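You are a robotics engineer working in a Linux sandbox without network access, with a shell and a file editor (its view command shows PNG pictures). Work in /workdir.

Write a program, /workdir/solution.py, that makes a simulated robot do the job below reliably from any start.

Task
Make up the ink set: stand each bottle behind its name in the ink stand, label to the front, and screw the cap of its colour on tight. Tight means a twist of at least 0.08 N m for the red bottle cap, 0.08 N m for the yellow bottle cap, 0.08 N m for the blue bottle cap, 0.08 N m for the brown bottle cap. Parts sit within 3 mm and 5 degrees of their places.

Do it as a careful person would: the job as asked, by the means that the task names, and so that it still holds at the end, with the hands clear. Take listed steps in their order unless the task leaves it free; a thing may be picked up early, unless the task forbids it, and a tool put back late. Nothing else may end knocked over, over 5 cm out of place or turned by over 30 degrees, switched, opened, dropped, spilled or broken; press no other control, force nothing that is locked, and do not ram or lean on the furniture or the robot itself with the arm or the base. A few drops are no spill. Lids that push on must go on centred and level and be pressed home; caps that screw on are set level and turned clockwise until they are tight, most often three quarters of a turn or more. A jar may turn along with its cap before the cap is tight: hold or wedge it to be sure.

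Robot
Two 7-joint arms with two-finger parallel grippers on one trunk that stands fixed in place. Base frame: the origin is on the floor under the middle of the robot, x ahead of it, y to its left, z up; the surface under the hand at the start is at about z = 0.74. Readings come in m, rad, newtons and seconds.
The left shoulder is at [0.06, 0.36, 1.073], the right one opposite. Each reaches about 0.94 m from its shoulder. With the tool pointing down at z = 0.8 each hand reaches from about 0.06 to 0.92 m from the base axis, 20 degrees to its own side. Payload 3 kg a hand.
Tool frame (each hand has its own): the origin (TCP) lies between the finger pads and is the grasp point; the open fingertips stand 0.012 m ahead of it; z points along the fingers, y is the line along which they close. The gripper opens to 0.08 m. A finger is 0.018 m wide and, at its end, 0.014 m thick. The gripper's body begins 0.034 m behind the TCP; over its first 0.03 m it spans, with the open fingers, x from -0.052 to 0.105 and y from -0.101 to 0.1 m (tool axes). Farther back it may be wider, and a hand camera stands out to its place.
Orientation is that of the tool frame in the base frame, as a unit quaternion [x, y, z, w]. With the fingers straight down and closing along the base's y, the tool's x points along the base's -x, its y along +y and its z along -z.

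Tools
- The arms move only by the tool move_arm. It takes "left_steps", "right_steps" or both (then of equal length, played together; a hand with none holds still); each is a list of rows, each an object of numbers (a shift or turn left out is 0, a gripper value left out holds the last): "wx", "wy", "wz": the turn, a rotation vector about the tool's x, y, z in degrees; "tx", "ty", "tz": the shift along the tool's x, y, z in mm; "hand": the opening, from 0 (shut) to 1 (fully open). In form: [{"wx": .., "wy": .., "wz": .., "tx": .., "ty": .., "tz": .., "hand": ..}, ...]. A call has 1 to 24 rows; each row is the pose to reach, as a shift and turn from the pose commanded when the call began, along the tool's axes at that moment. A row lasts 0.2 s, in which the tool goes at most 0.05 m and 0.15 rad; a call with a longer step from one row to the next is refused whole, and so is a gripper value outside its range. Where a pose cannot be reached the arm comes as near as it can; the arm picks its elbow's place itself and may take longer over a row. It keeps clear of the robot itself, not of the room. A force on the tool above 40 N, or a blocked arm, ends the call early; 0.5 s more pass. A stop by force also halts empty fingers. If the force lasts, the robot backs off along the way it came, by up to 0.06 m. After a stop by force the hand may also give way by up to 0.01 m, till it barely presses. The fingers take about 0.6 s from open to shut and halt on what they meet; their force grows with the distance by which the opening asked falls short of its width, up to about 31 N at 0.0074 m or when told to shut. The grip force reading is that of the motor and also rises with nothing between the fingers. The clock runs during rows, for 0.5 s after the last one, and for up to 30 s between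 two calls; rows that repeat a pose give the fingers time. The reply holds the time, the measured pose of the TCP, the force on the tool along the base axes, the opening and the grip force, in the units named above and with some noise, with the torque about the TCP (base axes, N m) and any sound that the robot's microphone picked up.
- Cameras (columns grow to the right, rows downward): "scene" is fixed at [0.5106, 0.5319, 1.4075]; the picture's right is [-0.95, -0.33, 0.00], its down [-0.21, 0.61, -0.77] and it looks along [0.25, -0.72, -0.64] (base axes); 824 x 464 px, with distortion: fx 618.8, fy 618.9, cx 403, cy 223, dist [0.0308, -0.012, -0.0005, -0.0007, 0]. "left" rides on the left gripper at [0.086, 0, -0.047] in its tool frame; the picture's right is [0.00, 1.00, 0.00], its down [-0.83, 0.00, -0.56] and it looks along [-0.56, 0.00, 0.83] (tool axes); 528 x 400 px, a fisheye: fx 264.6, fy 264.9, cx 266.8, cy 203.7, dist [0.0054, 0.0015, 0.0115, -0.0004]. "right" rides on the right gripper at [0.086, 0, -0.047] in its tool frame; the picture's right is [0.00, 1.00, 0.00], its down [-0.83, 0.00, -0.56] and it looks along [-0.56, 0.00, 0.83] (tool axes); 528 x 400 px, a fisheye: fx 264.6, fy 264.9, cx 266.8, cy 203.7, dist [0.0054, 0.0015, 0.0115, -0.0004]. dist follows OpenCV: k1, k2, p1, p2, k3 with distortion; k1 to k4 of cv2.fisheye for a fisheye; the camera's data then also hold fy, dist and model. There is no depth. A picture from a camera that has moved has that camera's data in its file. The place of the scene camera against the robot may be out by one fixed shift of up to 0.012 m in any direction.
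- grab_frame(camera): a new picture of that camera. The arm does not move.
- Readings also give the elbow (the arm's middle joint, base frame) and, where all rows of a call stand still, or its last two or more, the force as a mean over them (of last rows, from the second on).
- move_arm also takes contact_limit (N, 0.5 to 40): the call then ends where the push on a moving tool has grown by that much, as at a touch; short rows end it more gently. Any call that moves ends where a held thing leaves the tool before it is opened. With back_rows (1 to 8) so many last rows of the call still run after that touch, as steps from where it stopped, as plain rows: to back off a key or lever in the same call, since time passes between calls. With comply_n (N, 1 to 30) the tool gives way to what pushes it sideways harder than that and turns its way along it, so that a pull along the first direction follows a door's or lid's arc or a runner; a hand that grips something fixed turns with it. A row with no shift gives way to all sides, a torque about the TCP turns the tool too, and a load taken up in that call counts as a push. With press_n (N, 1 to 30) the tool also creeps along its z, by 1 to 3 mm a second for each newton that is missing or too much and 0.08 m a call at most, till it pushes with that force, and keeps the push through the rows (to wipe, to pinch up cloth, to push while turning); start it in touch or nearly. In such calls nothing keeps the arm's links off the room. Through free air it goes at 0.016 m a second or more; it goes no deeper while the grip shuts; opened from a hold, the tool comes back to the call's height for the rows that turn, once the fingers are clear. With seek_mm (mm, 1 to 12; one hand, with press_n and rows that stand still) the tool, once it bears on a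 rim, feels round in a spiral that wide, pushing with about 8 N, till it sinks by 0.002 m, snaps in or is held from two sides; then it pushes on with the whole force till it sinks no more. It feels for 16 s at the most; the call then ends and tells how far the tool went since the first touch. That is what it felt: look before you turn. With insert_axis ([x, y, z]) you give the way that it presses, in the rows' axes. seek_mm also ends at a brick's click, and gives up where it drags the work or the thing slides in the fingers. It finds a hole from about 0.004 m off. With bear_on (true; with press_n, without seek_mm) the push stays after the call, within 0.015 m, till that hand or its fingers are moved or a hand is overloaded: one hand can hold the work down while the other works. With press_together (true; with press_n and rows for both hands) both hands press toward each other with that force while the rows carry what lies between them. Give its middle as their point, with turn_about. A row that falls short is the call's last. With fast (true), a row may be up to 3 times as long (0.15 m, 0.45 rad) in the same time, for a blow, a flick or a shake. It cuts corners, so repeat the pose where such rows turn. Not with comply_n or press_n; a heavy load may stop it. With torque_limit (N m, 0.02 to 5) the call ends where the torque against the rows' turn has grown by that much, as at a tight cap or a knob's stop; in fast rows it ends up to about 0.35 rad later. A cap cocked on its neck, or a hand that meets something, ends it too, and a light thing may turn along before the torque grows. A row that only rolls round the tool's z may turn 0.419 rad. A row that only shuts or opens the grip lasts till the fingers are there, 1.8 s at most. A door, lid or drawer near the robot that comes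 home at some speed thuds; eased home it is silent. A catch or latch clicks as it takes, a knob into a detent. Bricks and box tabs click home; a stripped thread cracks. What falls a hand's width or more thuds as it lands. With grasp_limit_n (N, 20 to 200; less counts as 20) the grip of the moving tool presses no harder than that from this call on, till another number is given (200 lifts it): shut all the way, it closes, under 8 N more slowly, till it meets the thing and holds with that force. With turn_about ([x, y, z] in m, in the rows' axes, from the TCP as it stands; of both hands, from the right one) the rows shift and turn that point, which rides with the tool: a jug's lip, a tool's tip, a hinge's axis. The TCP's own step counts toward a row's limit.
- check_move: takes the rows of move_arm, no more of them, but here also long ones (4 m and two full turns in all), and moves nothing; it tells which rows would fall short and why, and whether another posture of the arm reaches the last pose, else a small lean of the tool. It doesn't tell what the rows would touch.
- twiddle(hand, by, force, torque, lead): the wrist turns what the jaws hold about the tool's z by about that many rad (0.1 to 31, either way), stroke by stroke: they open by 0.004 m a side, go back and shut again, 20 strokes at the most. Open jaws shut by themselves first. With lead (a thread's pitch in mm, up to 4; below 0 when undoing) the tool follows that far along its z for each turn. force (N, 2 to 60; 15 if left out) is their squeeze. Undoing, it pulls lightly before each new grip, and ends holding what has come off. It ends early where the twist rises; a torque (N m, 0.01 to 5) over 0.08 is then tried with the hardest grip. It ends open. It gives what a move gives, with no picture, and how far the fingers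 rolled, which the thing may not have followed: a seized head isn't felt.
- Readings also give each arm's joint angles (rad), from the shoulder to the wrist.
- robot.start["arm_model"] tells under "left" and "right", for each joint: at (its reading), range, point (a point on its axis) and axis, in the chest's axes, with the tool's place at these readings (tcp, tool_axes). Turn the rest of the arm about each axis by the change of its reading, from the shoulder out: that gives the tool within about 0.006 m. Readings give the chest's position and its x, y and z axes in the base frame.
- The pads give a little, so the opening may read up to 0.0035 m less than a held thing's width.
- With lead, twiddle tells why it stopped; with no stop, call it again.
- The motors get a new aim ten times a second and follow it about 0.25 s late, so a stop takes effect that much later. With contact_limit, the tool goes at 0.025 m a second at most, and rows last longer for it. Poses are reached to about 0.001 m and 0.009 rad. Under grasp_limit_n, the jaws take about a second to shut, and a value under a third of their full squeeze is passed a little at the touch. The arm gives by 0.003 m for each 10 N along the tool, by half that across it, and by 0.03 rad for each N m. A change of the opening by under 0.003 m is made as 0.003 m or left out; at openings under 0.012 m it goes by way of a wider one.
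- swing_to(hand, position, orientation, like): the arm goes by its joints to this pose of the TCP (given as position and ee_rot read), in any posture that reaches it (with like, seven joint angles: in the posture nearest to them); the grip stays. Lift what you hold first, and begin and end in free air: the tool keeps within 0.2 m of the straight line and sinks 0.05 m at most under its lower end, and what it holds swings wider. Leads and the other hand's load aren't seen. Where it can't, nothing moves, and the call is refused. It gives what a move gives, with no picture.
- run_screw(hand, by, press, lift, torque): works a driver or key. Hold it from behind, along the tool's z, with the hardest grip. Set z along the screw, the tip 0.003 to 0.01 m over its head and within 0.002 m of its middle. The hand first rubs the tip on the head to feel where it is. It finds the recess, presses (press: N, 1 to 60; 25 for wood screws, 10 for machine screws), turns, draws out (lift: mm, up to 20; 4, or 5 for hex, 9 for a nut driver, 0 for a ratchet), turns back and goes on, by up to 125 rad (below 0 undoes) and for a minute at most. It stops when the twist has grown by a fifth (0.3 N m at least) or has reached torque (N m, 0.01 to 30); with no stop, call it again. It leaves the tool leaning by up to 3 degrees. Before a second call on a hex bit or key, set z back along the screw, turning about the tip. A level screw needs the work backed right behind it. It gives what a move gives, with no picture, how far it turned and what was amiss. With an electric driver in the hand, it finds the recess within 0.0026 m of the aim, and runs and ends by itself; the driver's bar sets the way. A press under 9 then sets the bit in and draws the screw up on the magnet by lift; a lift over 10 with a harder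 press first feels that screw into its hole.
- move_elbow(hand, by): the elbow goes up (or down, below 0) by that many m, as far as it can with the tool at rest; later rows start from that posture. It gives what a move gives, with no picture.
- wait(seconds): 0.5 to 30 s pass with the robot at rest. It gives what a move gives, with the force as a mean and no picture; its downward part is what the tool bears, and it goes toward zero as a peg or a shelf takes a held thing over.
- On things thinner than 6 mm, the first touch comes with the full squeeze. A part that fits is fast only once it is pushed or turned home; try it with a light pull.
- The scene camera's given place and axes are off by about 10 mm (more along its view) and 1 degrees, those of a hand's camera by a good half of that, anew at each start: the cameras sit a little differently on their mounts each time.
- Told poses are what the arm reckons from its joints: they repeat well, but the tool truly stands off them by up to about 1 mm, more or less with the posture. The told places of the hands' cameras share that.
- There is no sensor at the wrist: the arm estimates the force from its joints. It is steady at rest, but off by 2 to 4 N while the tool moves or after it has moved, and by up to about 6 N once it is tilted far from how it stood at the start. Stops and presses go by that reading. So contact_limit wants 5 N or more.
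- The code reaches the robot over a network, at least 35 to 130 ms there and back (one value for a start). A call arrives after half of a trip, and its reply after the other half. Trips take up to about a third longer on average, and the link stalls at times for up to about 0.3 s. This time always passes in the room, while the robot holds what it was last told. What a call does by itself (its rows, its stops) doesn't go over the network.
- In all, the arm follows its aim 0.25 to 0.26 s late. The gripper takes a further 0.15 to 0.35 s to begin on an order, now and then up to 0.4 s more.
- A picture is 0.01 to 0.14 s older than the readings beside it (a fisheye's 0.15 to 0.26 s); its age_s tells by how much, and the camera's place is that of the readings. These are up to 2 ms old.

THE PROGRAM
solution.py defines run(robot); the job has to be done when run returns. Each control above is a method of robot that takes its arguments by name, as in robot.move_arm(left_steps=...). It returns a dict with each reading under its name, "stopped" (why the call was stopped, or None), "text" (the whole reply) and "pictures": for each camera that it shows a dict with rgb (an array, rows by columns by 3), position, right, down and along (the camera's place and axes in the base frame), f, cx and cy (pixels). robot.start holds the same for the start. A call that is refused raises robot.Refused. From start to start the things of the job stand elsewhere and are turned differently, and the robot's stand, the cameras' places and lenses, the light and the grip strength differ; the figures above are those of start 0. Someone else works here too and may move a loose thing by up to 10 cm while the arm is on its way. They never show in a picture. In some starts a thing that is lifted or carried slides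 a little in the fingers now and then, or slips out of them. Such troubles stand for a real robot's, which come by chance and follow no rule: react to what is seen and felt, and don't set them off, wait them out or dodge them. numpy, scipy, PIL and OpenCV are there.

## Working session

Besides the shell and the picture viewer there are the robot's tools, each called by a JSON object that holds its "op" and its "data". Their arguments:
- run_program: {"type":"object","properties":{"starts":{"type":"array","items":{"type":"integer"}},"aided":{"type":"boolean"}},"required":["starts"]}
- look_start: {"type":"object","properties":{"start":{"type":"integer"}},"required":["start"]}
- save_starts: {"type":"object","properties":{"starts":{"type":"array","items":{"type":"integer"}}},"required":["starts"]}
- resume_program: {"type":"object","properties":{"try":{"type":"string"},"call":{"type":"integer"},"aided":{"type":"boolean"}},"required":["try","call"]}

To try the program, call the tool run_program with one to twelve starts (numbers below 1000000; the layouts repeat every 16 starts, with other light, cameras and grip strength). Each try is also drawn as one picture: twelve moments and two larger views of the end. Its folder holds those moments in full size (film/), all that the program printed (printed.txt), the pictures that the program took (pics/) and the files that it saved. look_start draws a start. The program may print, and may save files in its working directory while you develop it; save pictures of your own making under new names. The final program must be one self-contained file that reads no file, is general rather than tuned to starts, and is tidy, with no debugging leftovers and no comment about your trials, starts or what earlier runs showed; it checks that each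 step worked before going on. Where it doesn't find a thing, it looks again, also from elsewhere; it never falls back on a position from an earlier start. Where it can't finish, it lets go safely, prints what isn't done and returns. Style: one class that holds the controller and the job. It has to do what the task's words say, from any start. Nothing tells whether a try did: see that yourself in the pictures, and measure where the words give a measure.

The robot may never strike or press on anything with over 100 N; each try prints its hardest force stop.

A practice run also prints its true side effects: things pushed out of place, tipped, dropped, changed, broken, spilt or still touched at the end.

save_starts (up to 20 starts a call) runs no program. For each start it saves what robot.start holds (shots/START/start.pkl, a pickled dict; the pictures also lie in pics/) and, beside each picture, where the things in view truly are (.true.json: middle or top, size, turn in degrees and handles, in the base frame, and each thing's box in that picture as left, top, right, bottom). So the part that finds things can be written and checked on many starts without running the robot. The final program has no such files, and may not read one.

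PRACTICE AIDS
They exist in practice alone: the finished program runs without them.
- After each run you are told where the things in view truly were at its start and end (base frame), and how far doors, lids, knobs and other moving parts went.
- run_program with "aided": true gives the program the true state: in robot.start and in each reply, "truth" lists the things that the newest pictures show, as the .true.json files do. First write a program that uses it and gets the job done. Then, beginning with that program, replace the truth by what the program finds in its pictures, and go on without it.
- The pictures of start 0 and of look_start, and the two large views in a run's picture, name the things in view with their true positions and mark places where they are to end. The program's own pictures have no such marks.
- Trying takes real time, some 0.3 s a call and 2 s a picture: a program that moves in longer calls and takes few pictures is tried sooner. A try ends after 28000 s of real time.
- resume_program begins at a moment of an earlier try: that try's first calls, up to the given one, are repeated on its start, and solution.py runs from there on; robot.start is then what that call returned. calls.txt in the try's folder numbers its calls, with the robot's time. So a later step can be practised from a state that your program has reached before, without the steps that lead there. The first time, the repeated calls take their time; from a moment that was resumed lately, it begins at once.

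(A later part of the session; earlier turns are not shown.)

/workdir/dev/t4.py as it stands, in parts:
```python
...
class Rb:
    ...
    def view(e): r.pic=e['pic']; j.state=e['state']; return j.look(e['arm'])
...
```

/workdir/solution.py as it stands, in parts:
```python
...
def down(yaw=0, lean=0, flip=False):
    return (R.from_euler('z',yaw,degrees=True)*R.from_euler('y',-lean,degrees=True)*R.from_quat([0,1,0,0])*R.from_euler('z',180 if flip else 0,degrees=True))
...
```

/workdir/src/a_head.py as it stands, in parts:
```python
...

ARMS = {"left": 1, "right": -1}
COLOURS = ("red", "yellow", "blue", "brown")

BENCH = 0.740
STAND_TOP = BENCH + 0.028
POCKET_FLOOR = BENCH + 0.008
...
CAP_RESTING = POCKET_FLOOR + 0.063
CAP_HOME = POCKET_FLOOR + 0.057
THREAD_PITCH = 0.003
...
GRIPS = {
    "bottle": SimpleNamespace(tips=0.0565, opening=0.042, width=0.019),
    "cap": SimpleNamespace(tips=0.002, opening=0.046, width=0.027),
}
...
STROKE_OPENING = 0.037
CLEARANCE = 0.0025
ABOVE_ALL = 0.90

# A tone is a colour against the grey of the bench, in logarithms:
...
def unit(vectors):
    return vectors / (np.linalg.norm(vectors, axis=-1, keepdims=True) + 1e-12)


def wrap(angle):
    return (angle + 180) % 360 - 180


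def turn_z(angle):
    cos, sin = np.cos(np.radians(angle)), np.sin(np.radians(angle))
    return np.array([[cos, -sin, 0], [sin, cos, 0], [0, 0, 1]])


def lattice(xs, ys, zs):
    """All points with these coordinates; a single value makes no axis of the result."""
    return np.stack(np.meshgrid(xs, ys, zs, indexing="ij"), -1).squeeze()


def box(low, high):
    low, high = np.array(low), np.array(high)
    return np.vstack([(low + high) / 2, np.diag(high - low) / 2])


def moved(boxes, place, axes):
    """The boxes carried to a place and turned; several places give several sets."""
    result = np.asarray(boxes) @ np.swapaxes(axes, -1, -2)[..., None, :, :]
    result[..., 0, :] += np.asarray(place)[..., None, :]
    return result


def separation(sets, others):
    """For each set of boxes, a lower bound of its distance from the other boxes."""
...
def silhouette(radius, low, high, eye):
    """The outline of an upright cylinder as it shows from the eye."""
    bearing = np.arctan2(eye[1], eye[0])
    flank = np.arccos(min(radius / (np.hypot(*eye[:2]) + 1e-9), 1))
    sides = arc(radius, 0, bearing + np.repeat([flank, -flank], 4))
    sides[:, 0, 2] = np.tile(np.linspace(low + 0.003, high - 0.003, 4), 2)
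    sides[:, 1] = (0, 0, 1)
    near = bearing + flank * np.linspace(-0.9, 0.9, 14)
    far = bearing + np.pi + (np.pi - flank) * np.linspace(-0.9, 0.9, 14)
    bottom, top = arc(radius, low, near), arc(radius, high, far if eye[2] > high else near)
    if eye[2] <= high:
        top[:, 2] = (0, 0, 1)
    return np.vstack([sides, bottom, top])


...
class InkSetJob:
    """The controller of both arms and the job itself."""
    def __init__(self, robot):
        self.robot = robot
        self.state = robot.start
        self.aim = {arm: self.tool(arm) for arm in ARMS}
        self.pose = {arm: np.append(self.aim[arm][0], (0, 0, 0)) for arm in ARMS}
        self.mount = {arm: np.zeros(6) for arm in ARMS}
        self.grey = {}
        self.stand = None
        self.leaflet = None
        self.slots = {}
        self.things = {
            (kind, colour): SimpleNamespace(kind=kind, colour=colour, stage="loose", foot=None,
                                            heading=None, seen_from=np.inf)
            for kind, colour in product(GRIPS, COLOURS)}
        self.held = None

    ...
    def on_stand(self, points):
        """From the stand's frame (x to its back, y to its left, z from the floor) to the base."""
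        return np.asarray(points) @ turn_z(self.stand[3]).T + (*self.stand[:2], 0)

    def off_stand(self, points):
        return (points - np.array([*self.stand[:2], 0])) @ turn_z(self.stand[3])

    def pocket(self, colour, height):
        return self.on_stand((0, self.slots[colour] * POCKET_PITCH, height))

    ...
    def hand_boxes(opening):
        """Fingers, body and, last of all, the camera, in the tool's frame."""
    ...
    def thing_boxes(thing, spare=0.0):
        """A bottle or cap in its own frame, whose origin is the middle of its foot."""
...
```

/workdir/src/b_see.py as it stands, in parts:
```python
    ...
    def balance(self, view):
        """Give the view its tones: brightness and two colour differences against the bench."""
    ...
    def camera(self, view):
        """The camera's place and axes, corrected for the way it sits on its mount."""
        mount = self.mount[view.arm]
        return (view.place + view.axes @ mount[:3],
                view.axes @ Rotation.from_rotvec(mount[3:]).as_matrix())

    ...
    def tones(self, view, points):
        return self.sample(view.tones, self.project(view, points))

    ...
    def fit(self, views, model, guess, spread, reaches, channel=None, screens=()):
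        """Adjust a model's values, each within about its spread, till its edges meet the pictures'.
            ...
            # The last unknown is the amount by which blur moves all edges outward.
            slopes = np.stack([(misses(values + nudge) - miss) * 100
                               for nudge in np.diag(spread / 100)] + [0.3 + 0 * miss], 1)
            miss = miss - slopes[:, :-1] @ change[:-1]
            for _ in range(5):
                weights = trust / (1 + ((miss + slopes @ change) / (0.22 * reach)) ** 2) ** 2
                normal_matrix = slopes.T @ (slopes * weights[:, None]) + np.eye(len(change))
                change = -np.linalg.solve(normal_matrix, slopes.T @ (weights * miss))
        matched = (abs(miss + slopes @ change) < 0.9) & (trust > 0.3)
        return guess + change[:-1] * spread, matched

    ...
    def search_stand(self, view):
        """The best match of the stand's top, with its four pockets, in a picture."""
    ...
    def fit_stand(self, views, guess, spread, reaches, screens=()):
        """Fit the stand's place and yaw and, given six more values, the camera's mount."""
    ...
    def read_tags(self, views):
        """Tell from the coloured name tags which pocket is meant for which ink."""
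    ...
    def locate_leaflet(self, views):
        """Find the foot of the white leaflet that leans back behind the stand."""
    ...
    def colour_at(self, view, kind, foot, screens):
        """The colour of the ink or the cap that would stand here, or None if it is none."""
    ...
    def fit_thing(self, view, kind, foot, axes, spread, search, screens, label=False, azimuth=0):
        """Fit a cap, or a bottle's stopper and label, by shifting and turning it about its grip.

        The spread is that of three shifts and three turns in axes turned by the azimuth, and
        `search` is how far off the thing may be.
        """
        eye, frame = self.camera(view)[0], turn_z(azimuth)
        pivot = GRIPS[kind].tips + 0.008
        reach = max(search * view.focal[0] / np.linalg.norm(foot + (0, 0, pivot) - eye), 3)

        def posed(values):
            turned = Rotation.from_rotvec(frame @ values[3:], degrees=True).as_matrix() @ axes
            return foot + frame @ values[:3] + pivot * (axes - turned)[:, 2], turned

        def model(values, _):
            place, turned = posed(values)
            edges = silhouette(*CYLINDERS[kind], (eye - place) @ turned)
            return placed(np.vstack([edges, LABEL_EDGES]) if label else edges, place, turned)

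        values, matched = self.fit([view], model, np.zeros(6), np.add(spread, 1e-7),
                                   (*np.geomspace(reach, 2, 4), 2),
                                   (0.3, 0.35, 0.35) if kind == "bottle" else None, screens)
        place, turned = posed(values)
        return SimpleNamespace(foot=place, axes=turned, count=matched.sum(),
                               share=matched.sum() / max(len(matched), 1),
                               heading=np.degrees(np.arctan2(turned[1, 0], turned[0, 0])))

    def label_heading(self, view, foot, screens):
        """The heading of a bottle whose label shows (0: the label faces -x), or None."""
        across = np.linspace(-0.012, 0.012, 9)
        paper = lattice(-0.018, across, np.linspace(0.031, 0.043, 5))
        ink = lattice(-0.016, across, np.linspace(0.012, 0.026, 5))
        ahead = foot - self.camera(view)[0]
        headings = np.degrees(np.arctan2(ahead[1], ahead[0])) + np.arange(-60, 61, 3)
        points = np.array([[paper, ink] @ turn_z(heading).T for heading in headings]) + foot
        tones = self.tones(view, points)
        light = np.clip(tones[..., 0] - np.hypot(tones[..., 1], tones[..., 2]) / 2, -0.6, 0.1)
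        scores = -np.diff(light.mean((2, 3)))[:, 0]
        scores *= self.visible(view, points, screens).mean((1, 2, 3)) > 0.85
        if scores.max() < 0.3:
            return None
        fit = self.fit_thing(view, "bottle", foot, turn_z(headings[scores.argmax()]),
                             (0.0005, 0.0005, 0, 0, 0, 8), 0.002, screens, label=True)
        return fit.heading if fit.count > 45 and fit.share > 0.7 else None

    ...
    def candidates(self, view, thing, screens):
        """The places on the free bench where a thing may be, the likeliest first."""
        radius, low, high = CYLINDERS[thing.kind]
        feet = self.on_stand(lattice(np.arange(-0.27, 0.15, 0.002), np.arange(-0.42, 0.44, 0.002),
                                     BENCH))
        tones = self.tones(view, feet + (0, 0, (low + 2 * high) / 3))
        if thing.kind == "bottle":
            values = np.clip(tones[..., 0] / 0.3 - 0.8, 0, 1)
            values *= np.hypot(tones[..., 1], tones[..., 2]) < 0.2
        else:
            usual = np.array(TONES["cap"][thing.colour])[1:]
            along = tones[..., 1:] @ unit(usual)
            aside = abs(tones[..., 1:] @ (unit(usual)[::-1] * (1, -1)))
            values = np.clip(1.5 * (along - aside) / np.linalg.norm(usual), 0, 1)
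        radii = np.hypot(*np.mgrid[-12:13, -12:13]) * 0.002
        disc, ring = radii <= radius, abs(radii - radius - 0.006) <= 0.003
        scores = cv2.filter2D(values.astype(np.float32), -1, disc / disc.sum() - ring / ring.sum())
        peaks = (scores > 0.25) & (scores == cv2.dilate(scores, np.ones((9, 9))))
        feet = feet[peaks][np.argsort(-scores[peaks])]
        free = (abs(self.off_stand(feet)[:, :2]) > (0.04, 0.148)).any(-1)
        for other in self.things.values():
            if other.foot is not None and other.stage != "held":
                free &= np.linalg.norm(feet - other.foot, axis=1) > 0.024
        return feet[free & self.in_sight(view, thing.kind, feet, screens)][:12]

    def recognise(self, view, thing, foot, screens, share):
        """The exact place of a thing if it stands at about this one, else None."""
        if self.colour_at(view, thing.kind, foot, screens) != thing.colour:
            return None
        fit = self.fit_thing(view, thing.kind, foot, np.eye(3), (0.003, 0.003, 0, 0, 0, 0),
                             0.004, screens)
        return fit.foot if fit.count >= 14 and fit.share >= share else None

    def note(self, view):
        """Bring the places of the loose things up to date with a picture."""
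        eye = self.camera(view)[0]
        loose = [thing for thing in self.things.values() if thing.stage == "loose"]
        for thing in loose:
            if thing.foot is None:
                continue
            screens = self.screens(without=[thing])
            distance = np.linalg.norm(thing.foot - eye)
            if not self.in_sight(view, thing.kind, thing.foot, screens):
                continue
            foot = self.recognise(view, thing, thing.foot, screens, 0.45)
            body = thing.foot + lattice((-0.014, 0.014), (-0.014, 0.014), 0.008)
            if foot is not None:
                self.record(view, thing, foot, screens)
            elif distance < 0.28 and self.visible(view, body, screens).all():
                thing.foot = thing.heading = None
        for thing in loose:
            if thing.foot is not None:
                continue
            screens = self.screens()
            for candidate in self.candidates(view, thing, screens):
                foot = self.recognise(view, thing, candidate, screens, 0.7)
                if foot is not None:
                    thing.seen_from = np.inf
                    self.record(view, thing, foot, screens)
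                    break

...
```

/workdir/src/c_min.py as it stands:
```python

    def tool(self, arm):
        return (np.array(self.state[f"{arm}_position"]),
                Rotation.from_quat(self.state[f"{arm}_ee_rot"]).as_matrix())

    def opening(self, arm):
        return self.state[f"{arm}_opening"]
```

View /workdir/pics/m.png

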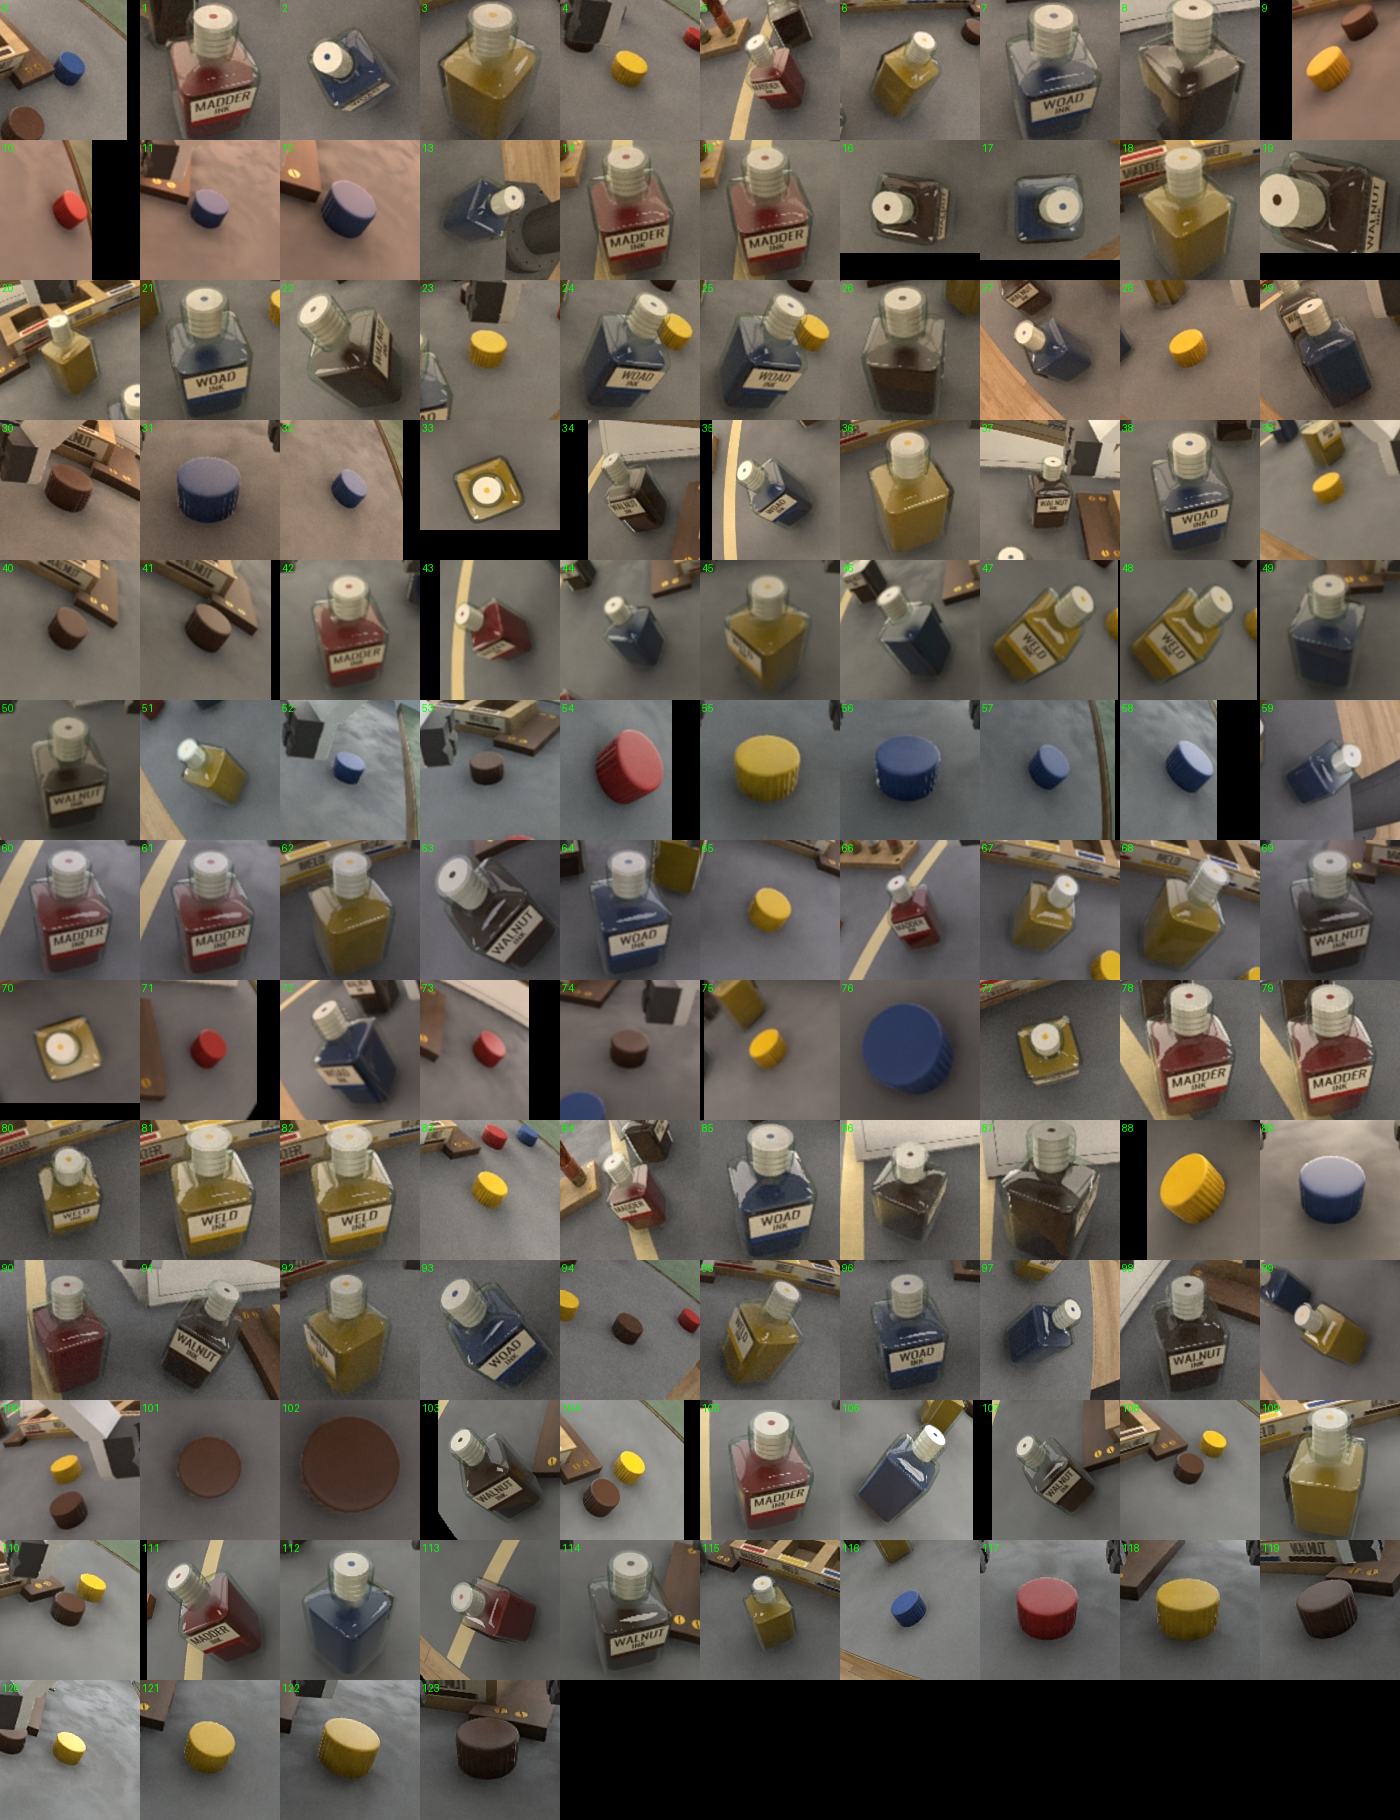

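```bash
cd /workdir && python - <<'E'
b=open('src/b_see.py').read()
b=b.replace('''        tones = self.tones(view, feet + (0, 0, (low + 2 * high) / 3))
        if thing.kind == "bottle":
            values = np.clip(tones[..., 0] / 0.3 - 0.8, 0, 1)
''','''        tones = np.array([self.tones(view, feet + (0, 0, height)) for height in (low, high)])
        if thing.kind == "bottle":
            values = np.clip((tones[..., 0] - [[[0.0]], [[0.2]]]) / 0.25, 0, 1)
''')
b=b.replace('''        scores = cv2.filter2D(values.astype(np.float32), -1, disc / disc.sum() - ring / ring.sum())
        peaks = (scores > 0.25)''','''        scores = cv2.filter2D(values.min(0), -1, disc / disc.sum() - ring / ring.sum())
        peaks = (scores > 0.2)''')
b=b.replace("abs(radii - radius - 0.006) <= 0.003","abs(radii - radius - 0.004) <= 0.003")
b=b.replace('''        matched = (abs(miss + slopes @ change) < 0.9) & (trust > 0.3)''','''        matched = (abs(miss + slopes @ change) < 0.5 * reaches[-1]) & (trust > 0.25)''')
b=b.replace('''        reach = max(search * view.focal[0] / np.linalg.norm(foot + (0, 0, pivot) - eye), 3)
''','''        scale = view.focal[0] / np.linalg.norm(foot + (0, 0, pivot) - eye)
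        reaches = np.maximum(np.geomspace(search, 0.001, 5) * scale, (3, 3, 2, 2, 2))
''')
b=b.replace('''np.add(spread, 1e-7),
                                   (*np.geomspace(reach, 2, 4), 2),
''','''np.add(spread, 1e-7), reaches,
''')
b=b.replace("foot = self.recognise(view, thing, candidate, screens, 0.7)","foot = self.recognise(view, thing, candidate, screens, 0.65)")
b=b.replace("fit.count > 45 and fit.share > 0.7","fit.count > 40 and fit.share > 0.65")
open('src/b_see.py','w').write(b)
E
cat src/a_head.py src/b_see.py src/c_min.py > dev/inkv.py; python dev/t5.py | tail -50
```

```text
0 track 32 8 high weld bottle blue nolabel 30 d0.19 n 36 sh1.00 blue
1 track 34 8 high weld bottle brown nolabel 6 d0.19 n 36 sh1.00 brown
2 search 34 10 high woad bottle yellow miss d0.25 n 32 sh0.89 yellow
3 search 34 11 hover woad bottle brown miss d0.17 n 30 sh0.83 brown
4 track 35 3 cal bottle yellow nolabel 10 d0.21 n 28 sh0.78 yellow
5 search 35 5 cal bottle brown miss d0.26 n 23 sh0.64 brown
6 search 36 7 hover madder bottle red miss d0.18 n 21 sh0.58 red
7 search 36 9 hover weld bottle yellow miss d0.18 n 23 sh0.64 yellow
8 search 36 9 hover weld bottle blue miss d0.22 n 20 sh0.56 blue
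9 track 36 11 hover woad bottle yellow nolabel 8 d0.19 n 28 sh0.78 yellow
10 search 36 15 cal bottle yellow miss d0.26 n 19 sh0.53 yellow
11 search 38 2 cal bottle blue miss d0.25 n 24 sh0.67 blue
12 search 38 12 high walnut bottle red miss d0.26 n 25 sh0.69 red
13 search 38 13 hover walnut bottle yellow miss d0.19 n 22 sh0.61 yellow
14 search 38 14 cal bottle yellow miss d0.21 n 32 sh0.89 None
15 track 39 3 cal bottle yellow nolabel 0 d0.21 n 36 sh1.00 yellow
16 search 39 9 hover weld bottle yellow miss d0.16 n 22 sh0.61 yellow
17 search 39 10 high woad cap brown wrong 138 d0.48 n 25 sh0.69 brown
18 search 39 11 hover woad bottle blue miss d0.16 n 26 sh0.72 blue
19 search 39 13 hover walnut bottle brown miss d0.15 n 22 sh0.61 brown
20 search 41 21 hover yellow cap brown miss d0.09 n 22 sh0.61 brown
21 search 44 0 over cap brown wrong 399 d0.51 n 23 sh0.64 brown
22 search 44 3 cal bottle brown miss d0.25 n 32 sh0.89 brown
23 search 44 5 cal bottle brown miss d0.22 n 35 sh0.97 brown
24 search 44 8 high weld bottle brown miss d0.24 n 32 sh0.89 brown
25 search 44 10 high woad bottle red miss d0.23 n 32 sh0.89 red
26 search 44 11 hover woad bottle red miss d0.19 n 27 sh0.75 red
27 search 44 12 high walnut bottle red miss d0.23 n 27 sh0.75 red
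868 [73, 68] [0.96 1.66 3.56] 0.05112410967166607 0.18842513515399054
```

```bash
cd /workdir && python - <<'E'
b=open('src/b_see.py').read()
b=b.replace("foot = self.recognise(view, thing, candidate, screens, 0.65)","""foot = self.recognise(view, thing, candidate, screens,
                                      0.6 if thing.kind == "bottle" else 0.75)""")
b=b.replace('''                               heading=np.degrees(np.arctan2(turned[1, 0], turned[0, 0])))
''','''                               heading=bearing(turned[:, 0]))

    def measure(self, view, thing, foot, axes, spread, search=0.004):
        """Fit a thing that the hand is at, with its label if that shows; None if it isn't there."""
        screens = self.screens(without=[thing])
        facing = unit((foot - self.camera(view)[0])[:2]) @ axes[:2, 0] > 0.6
        label = thing.kind == "bottle" and thing.heading is not None and facing
        fit = self.fit_thing(view, thing.kind, foot, axes, spread, search, screens, label,
                             self.pose[view.arm][3])
        fit.label = label
        coloured = self.colour_at(view, thing.kind, fit.foot, screens) == thing.colour
        return fit if fit.count >= 12 and fit.share >= (0.45 if coloured else 0.7) else None
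''')
b=b.replace('''        ahead = foot - self.camera(view)[0]
        headings = np.degrees(np.arctan2(ahead[1], ahead[0])) + np.arange(-60, 61, 3)''','''        headings = bearing(foot - self.camera(view)[0]) + np.arange(-60, 61, 3)''')
open('src/b_see.py','w').write(b)
a=open('src/a_head.py').read()
a=a.replace('''def turn_z(angle):''','''def bearing(vectors):
    return np.degrees(np.arctan2(vectors[..., 1], vectors[..., 0]))


def raised(pose, height):
    return pose + np.array([0, 0, height, 0, 0, 0])


def orientation(poses):
    angles = poses[..., 3:] * (1, -1, 1) + (0, 180, 0)
    return Rotation.from_euler("ZYZ", angles, degrees=True).as_matrix()


def between(poses, step, turn):
    """Poses along the straight lines through the given ones, the first left out."""
    path = []
    for start, end in zip(poses, poses[1:]):
        change = end - start
        count = int(max(np.linalg.norm(change[:3]) / step, abs(change[3:]).sum() / turn)) + 1
        path.extend(np.linspace(start, end, count + 1)[1:])
    return np.array(path)


def turn_z(angle):''')
a=a.replace('''    bearing = np.arctan2(eye[1], eye[0])
''','''    toward = np.arctan2(eye[1], eye[0])
''').replace('bearing + np.repeat','toward + np.repeat').replace('near = bearing +','near = toward +').replace('far = bearing +','far = toward +')
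a=a.replace('''        self.pose = {arm: np.append(self.aim[arm][0], (0, 0, 0)) for arm in ARMS}
''','''        self.pose = {arm: np.array([*place, bearing(-axes[:, 0]), 0, 0])
                     for arm, (place, axes) in self.aim.items()}
''')
a=a.replace('heading=None, seen_from=np.inf)','heading=None, seen_from=np.inf, tries=0)')
a=a.replace('ABOVE_ALL = 0.90\n','LEANS = (0, 8, 15, 21, 27, 33, 39, 44)\nTOUCH = 8\nTRIES = 8\n')
a=a.replace('ARMS = {"left": 1, "right": -1}\n','ARMS = {"left": 1, "right": -1}\nSHOULDERS = {arm: np.array([0.06, 0.36 * side, 1.073]) for arm, side in ARMS.items()}\n')
open('src/a_head.py','w').write(a)
E
cat > src/c_move.py <<'E'

    # ---------------------------------------------------------------- moving

    def tool(self, arm):
        """The measured place and axes of a hand."""
        return (np.array(self.state[f"{arm}_position"]),
                Rotation.from_quat(self.state[f"{arm}_ee_rot"]).as_matrix())

    def opening(self, arm):
        return self.state[f"{arm}_opening"]

    def load_frame(self):
        """The foot and axes of the held thing in the base frame."""
        place, axes = self.tool(self.held.arm)
        return place + axes @ self.held.foot, axes @ self.held.axes

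    def move(self, arm, *goals, step=0.035, rest=2, **limits):
        """Move straight through the goals; tells whether the last was reached without a stop."""
        path = between([self.pose[arm], *goals], step, 8)
        path = np.vstack([path, *[path[-1]] * rest])
        for part in np.array_split(path, (len(path) + 19) // 20):
            place, axes = self.aim[arm]
            shifts = (part[:, :3] - place) @ axes * 1000
            turns = Rotation.from_matrix(axes.T @ orientation(part)).as_rotvec(degrees=True)
            rows = [dict(zip(("tx", "ty", "tz", "wx", "wy", "wz"), row))
                    for row in np.hstack([shifts, turns]).tolist()]
            self.state = self.robot.move_arm(**{f"{arm}_steps": rows}, **limits)
            if not self.follow(arm, part):
                return False
        return True

    def follow(self, arm, path):
        """Work out where on its path a call has left the hand; tells whether it ran in full."""
        stopped = self.state["stopped"]
        poses = between([self.pose[arm], *path], 0.0002, 0.2) if stopped else path[-1:]
        place, axes = self.tool(arm)
        turned = Rotation.from_matrix(axes.T @ orientation(poses)).magnitude()
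        errors = np.linalg.norm(poses[:, :3] - place, axis=1) + 0.05 * turned
        pose = self.pose[arm] = poses[errors.argmin()]
        on_path = errors.min() < 0.004
        self.aim[arm] = (pose[:3], orientation(pose)) if on_path else (place, axes)
        if not on_path:
            self.pose[arm] = np.append(place, pose[3:])
        return on_path and not stopped

    def settle(self, arm, pose):
        """Go to a nearby pose in free air and take out what the hand falls short of it."""
        self.move(arm, pose, step=0.01)
        for _ in range(2):
            place, axes = self.tool(arm)
            aim_place, aim_axes = self.aim[arm]
            twist = Rotation.from_matrix(axes @ aim_axes.T).as_rotvec(degrees=True)
            if np.linalg.norm((place - pose[:3])[:2]) < 0.0005 and np.linalg.norm(twist) < 0.5:
                break
            self.aim[arm] = (aim_place + 0.7 * (place - aim_place),
                             Rotation.from_rotvec(0.7 * twist, degrees=True).as_matrix() @ aim_axes)
            self.move(arm, pose)

    def grip(self, arm, opening, force=200):
        self.state = self.robot.move_arm(**{f"{arm}_steps": [{"hand": opening / 0.08}]},
                                         grasp_limit_n=force)

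    def holds(self, arm, thing):
        return abs(self.opening(arm) - GRIPS[thing.kind].width) < 0.003

    @staticmethod
    def reachable(arm, poses, spare):
        """Which poses the arm can take up within its length and the range of its wrist."""
        axes = orientation(poses)
        fingers, ahead = axes[:, :, 2], -axes[:, :, 0]
        reach = poses[:, :3] - SHOULDERS[arm]
        outward = unit(reach - fingers * (reach * fingers).sum(1, keepdims=True))
        wrist = reach - 0.207 * fingers - 0.088 * outward
        span = np.linalg.norm(wrist, axis=1)
        forearm = np.arccos(np.clip((span ** 2 + 0.0476) / (0.7856 * span), -1, 1))
        bend = np.degrees(np.arctan2((wrist * outward).sum(1), (wrist * fingers).sum(1)) - forearm)
        twist = np.degrees(np.arctan2((np.cross(ahead, outward) * fingers).sum(1),
                                      (ahead * outward).sum(1)))
        rough = poses[:, 3] - poses[:, 5] - bearing(reach)
        twist = ARMS[arm] * (rough + wrap(twist - rough))
        return ((span < 0.714 - 0.005 * spare) & (bend > -18 + 3 * spare)
                & (abs(twist + 45) < 159 - 6 * spare))

    def possible(self, arm, poses, boxes, obstacles, spare=0):
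        """Which poses are in reach and keep boxes that ride with the hand clear of obstacles."""
        fine = self.reachable(arm, poses, spare)
        if fine.any():
            chosen = poses[fine]
            sets = moved(boxes, chosen[:, :3], orientation(chosen))
            fine[fine] = separation(sets, obstacles) > CLEARANCE
        return fine

    def route(self, arm, goal):
        """The lowest clear way to a pose (up, across and down), or None."""
        boxes, obstacles = self.hand_boxes(self.opening(arm)), self.obstacles(spare=0.005)
        if self.held:
            load = moved(self.thing_boxes(self.held.thing), self.held.foot, self.held.axes)
            boxes = np.vstack([boxes, load])
        start = self.pose[arm]
        lowest = max(start[2], goal[2])
        if not self.held or any(thing.foot is None for thing in self.things.values()
                                if thing.kind == "bottle" and thing.stage == "loose"):
            lowest = max(lowest, 0.865 + 0.03 * bool(self.held))
        detours = lattice(*[np.linspace(-0.12, 0.12, 7)] * 2, 0).reshape(-1, 3)
        detours = np.pad(detours[np.argsort(np.linalg.norm(detours, axis=1))], ((0, 0), (0, 3)))
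        for height in lowest + np.array([0, 0.02, 0.045, 0.07, 0.12]):
            up, over = raised(start, height - start[2]), raised(goal, height - goal[2])
            if not self.possible(arm, np.array([up, over]), boxes, obstacles).all():
                continue
            middles = (up + over) / 2 + detours
            for middle in middles[self.possible(arm, middles, boxes, obstacles)]:
                path = between([up, middle, over], 0.012, 5)
                if self.possible(arm, path, boxes, obstacles).all():
                    return up, middle, over, goal
        return None

    def travel(self, arm, goal):
        """Bring a hand to a pose by a clear way, the other one parked; tells whether it did."""
        for other in ARMS:
            if other != arm:
                self.park(other)
        way = self.route(arm, goal)
        return way is not None and self.move(arm, *way, step=0.02 if self.held else 0.035)

    def park(self, arm):
        rest = np.array([0.5, 0.48 * ARMS[arm], 1.05, 0, 0, 0])
        if np.linalg.norm(self.pose[arm] - rest) > 0.01:
            way = self.route(arm, rest) if self.stand is not None else None
            self.move(arm, *way or (raised(self.pose[arm], rest[2] - self.pose[arm][2]), rest))

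    # ---------------------------------------------------------------- planning

    @staticmethod
    def grip_poses(kind, foot, angles):
        """Poses with these angles in which the fingers hold a thing that stands on `foot`."""
        lean = np.radians(angles[:, 1])
        poses = np.hstack([np.tile(foot, (len(angles), 1)), angles])
        poses[:, 2] += GRIPS[kind].tips + 0.012 * np.cos(lean) + 0.009 * np.sin(lean)
        return poses

    def grips_at(self, arm, thing, foot, heading, opening):
        """All the poses in which an arm can grip a thing, were it to stand here."""
        rolls = (0,) if thing.kind == "bottle" else (0, 180 * ARMS[arm])
        angles = lattice(heading + np.arange(-400, 401, 10), LEANS, rolls).reshape(-1, 3)
        off = abs(angles[:, 0] - bearing(foot - SHOULDERS[arm]))
        poses = self.grip_poses(thing.kind, foot, angles[off < np.where(angles[:, 1], 65, 200)])
        obstacles = self.obstacles(without=[thing])
        fine = self.possible(arm, poses, self.hand_boxes(opening), obstacles, spare=1)
        return poses[fine & self.reachable(arm, raised(poses, 0.06), 0.5)]

    def station(self, thing, foot, heading, fixed=False):
        """A place where a thing is picked up or put down, with each arm's grips there."""
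        opening = STROKE_OPENING if fixed else GRIPS[thing.kind].opening
        return SimpleNamespace(foot=foot, heading=heading, fixed=fixed, grips={
            arm: self.grips_at(arm, thing, foot, heading, opening) for arm in ARMS})

    def best_transfer(self, thing, source, target):
        """The most upright way for one hand to take a thing between two stations, or None."""
        plans = []
        for arm in ARMS:
            picks, puts = np.broadcast_arrays(source.grips[arm][:, None], target.grips[arm])
            fine = (picks[..., 4:] == puts[..., 4:]).all(-1)
            costs = picks[..., 4] + abs(picks[..., 5]) / 8
            for poses in (picks, puts):
                costs += abs(poses[..., 3] - bearing(poses[..., :3] - SHOULDERS[arm])) / 15
            if thing.kind == "bottle":
                # The label has to face the camera for the bottle to be measured in the hand.
                aside = wrap(picks[..., 3] - source.heading)
                fine &= abs(wrap(puts[..., 3] - target.heading - aside)) < 1
                fine &= (abs(aside) < 35) | (not target.fixed)
                costs += np.minimum(abs(aside), 90) / 3
            if fine.any():
                best = costs[fine].argmin()
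                plans.append(SimpleNamespace(
                    thing=thing, arm=arm, cost=costs[fine][best], source=source, target=target,
                    pick=picks[fine][best], put=puts[fine][best]))
        return min(plans, key=lambda plan: plan.cost, default=None)

    def free_spots(self, thing):
        """Places in front of the stand where there is room to put a thing down."""
        spots = self.on_stand(lattice(np.arange(-0.18, -0.06, 0.02), np.arange(-0.22, 0.23, 0.02),
                                      BENCH)).reshape(-1, 3)
        room = moved([box((-0.045, -0.045, 0.003), (0.045, 0.045, 0.03))], spots, np.eye(3))
        return spots[separation(room, self.obstacles(without=[thing])) > 0]

    def home(self, thing):
        height = POCKET_FLOOR if thing.kind == "bottle" else CAP_RESTING
        return self.station(thing, self.pocket(thing.colour, height), self.stand[3], fixed=True)

    def plan_by_spot(self, thing, source, target):
        """Plan to put a thing down where a new grip, or the other hand, can take it on."""
        spots = self.free_spots(thing)
        lengths = sum(np.linalg.norm(spots - end.foot, axis=1) for end in (source, target))
        plans = []
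        for spot in spots[np.argsort(lengths)]:
            stop = self.station(thing, spot, target.heading)
            first = self.best_transfer(thing, source, stop)
            second = self.best_transfer(thing, stop, target)
            if first and second:
                first.cost += second.cost
                plans.append(first)
            if len(plans) == 10:
                break
        return min(plans, key=lambda plan: plan.cost, default=None)

    def plan_aside(self, thing, source):
        """Plan to put a thing down far from the middle of the stand, out of the way."""
        spots = self.free_spots(thing)
        for spot in spots[np.argsort(-abs(self.off_stand(spots)[:, 1]))]:
            plan = self.best_transfer(thing, source, self.station(thing, spot, self.stand[3]))
            if plan:
                return plan
        return None

    def plan(self, things):
        """The next transfer for one of the things: home if it can be, else by way of the bench."""
        things = sorted(things, key=lambda thing: (thing.tries, abs(self.off_stand(thing.foot)[1])))
        options = [(thing, self.station(thing, thing.foot, thing.heading or 0), self.home(thing))
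                   for thing in things]
        for planner in (self.best_transfer, self.plan_by_spot):
            for thing, source, target in options:
                if all(any(map(len, end.grips.values())) for end in (source, target)):
                    plan = planner(thing, source, target)
                    if plan:
                        return plan
        return self.plan_aside(*options[0][:2]) if len(options) > 1 else None

    def plan_strokes(self, cap):
        """The arm, and the first and last pose, of the widest clockwise stroke on a cap."""
        foot = self.pocket(cap.colour, CAP_HOME + 0.0025)
        strokes = []
        for arm in ARMS:
            poses = self.grips_at(arm, cap, foot, 0, STROKE_OPENING)
            known = {tuple(pose[3:]) for pose in poses}
            for start in poses:
                sweep = 0
                while sweep < 120 and (start[3] - sweep - 10, *start[4:]) in known:
                    sweep += 10
                off = abs(start[3] - sweep / 2 - bearing(foot - SHOULDERS[arm]))
                if sweep:
                    cost = 1500 / sweep + start[4] + abs(start[5]) / 8 + off / 10
                    end = start - (0, 0, THREAD_PITCH * sweep / 360, sweep, 0, 0)
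                    strokes.append((cost, arm, start, end))
        if not strokes:
            raise RuntimeError(f"no room to turn the {cap.colour} cap")
        return min(strokes, key=lambda stroke: stroke[0])[1:]
E
cat > src/d_job.py <<'E'

    # ---------------------------------------------------------------- finding the way about

    @staticmethod
    def viewpoint(arm, point, height, turn=0):
        """A pose as nearly over a point as the arm reaches, turned from the arm's direction."""
        reach = (point - SHOULDERS[arm])[:2]
        place = SHOULDERS[arm][:2] + unit(reach) * min(np.linalg.norm(reach), 0.78)
        return np.array([*place, height, bearing(reach) + turn, 0, 0])

    def find_stand(self):
        """Look over the bench with both hands till the stand is seen; gives the pictures."""
        views, best = [], 0
        for x, y, height in ((0.58, 0.18, 1.0), (0.66, 0.16, 0.98), (0.54, 0.3, 1.05)):
            for arm, side in ARMS.items():
                self.move(arm, np.array([x, side * y, height, -10 * side, 15, 0]))
                views.append(self.look(arm))
                self.park(arm)
                score, stand = self.search_stand(views[-1])
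                if score > max(best, 0.55):
                    best, self.stand = score, stand
            if best:
                return views
        raise RuntimeError("the ink stand is not to be seen")

    def calibrate(self, arm):
        """Find how a hand's camera sits on its mount from several pictures of the stand."""
        for height in (0.905, 0.93):
            front = self.on_stand((-0.04, 0, 0))
            poses = [self.viewpoint(arm, front, height, turn) for turn in (-55, 0, 55)]
            leant = poses[1] * (1, 1, 1, 0.5, 1, 1) + (0, 0, -0.02, 0, 18, 0)
            leant[:3] += turn_z(poses[1][3]) @ (0.03, 0, 0)
            views = []
            for pose in (*poses, leant):
                self.move(arm, pose)
                views.append(self.look(arm))
            self.park(arm)
            stand, matched = self.fit_stand(
                views, np.append(self.stand, np.zeros(6)),
                [0.008, 0.008, 0.0005, 2] + [0.005] * 3 + [0.012] * 3, (20, 16, 12, 8, 6, 4, 3, 2, 2))
            if matched.sum() > 300 and matched.mean() > 0.7:
                self.stand = np.array([*stand[:2], STAND_TOP, stand[3]])
                return views
        raise RuntimeError(f"the {arm} camera does not make out the stand")

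    def get_bearings(self):
        """Measure the stand, the cameras and the leaflet, and note the bottles and caps."""
        for arm in reversed(ARMS):
            self.park(arm)
        overviews = self.find_stand()
        close_views = self.calibrate("right") + self.calibrate("left")
        for view in overviews + close_views:
            self.balance(view)
        self.read_tags(close_views)
        self.locate_leaflet(overviews)
        for view in overviews + close_views:
            self.note(view)

    def look_from(self, arm, pose):
        """Note what shows from a pose, if the hand gets there."""
        if self.travel(arm, pose):
            self.note(self.look(arm))

    def search(self, things):
        """Look from more and more places till the things have been found."""
        for height, turn in ((0.93, 0), (0.89, 70), (0.89, -70)):
            spots = self.on_stand(lattice((-0.14, -0.02), (0.24, 0.08, -0.08, -0.24), 0))
            spots = list(spots.reshape(-1, 3))
            while spots and any(thing.foot is None for thing in things):
                hand = min(self.pose.values(), key=lambda pose: pose[2])
                spot = spots.pop(np.argmin(np.linalg.norm(spots - hand[:3], axis=1)))
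                arm = "left" if spot[1] > 0 else "right"
                self.look_from(arm, self.viewpoint(arm, spot, height, turn))

    def find_label(self, bottle):
        """Take the camera round a bottle till its label shows."""
        for turn in (90, 0, -90, -180, -135, -45, 45):
            if bottle.foot is None or bottle.heading is not None:
                return
            arm = "left" if bottle.foot[1] > -0.05 else "right"
            self.look_from(arm, self.viewpoint(arm, bottle.foot, 0.865, turn * ARMS[arm]))

    # ---------------------------------------------------------------- picking and placing

    def pick(self, plan):
        """Come down on a thing, looking again on the way, and grip it; tells whether it is held."""
        arm, thing, pose = plan.arm, plan.thing, plan.pick.copy()
        opening = GRIPS[thing.kind].opening
        self.grip(arm, opening)
        if not self.travel(arm, raised(pose, 0.06)):
            return False
        for height in (0.026, 0, None):
            view = self.look(arm)
            self.note(view)
            if thing.foot is None or np.linalg.norm((thing.foot - pose[:3])[:2]) > 0.008:
                return False
            fit = self.measure(view, thing, thing.foot, turn_z(thing.heading or 0),
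                               (0.003, 0.003, 0, 0, 0, 3))
            if fit is None:
                thing.foot = thing.heading = None
                return False
            thing.foot, pose[:2] = fit.foot, fit.foot[:2]
            if fit.label:
                thing.heading = fit.heading
            if height is None:
                break
            clear = self.possible(arm, pose[None], self.hand_boxes(opening),
                                  self.obstacles(without=[thing], spare=0.001))[0]
            if not (clear and self.move(arm, raised(pose, height), contact_limit=TOUCH)):
                return False
        self.grip(arm, 0)
        if self.holds(arm, thing) and self.take_measure(arm, thing):
            return True
        self.grip(arm, opening)
        thing.foot = thing.heading = None
        return False

    def take_measure(self, arm, thing):
        """Record how a thing that still stands on the bench sits in the closed hand."""
        view = self.look(arm)
        place, axes = self.tool(arm)
        centred = thing.foot - axes[:, 1] * ((thing.foot - place) @ axes[:, 1])
        upright = self.measure(view, thing, centred, turn_z(thing.heading or 0),
                               (0.001, 0.0003, 0, 0, 0, 3))
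        free = upright and self.measure(view, thing, upright.foot, upright.axes, IN_HAND_SPREAD)
        if not free:
            return False
        thing.stage = "held"
        self.held = SimpleNamespace(
            arm=arm, thing=thing, foot=(upright.foot - place) @ axes, axes=axes.T @ upright.axes,
            seen_foot=(free.foot - place) @ axes, seen_axes=axes.T @ free.axes)
        return True

    def check_load(self, view):
        """Follow the held thing if it has slid in the fingers; tells whether it was made out."""
        held = self.held
        place, axes = self.tool(held.arm)
        for search in (0.003, 0.008):
            fit = self.measure(view, held.thing, place + axes @ held.seen_foot,
                               axes @ held.seen_axes, IN_HAND_SPREAD, search)
            if fit:
                break
        else:
            return False
        foot, turned = (fit.foot - place) @ axes, axes.T @ fit.axes
        change = turned @ held.seen_axes.T
        if (np.linalg.norm(foot - held.seen_foot) > 0.0008
                or Rotation.from_matrix(change).magnitude() > np.radians(1.2)):
            held.foot, held.axes = held.foot + foot - held.seen_foot, change @ held.axes
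            held.seen_foot, held.seen_axes = foot, turned
        return True

    def pose_for(self, pose, foot, heading):
        """The pose near the given one in which the load stands upright on `foot`."""
        pose = pose.copy()
        for _ in range(2):
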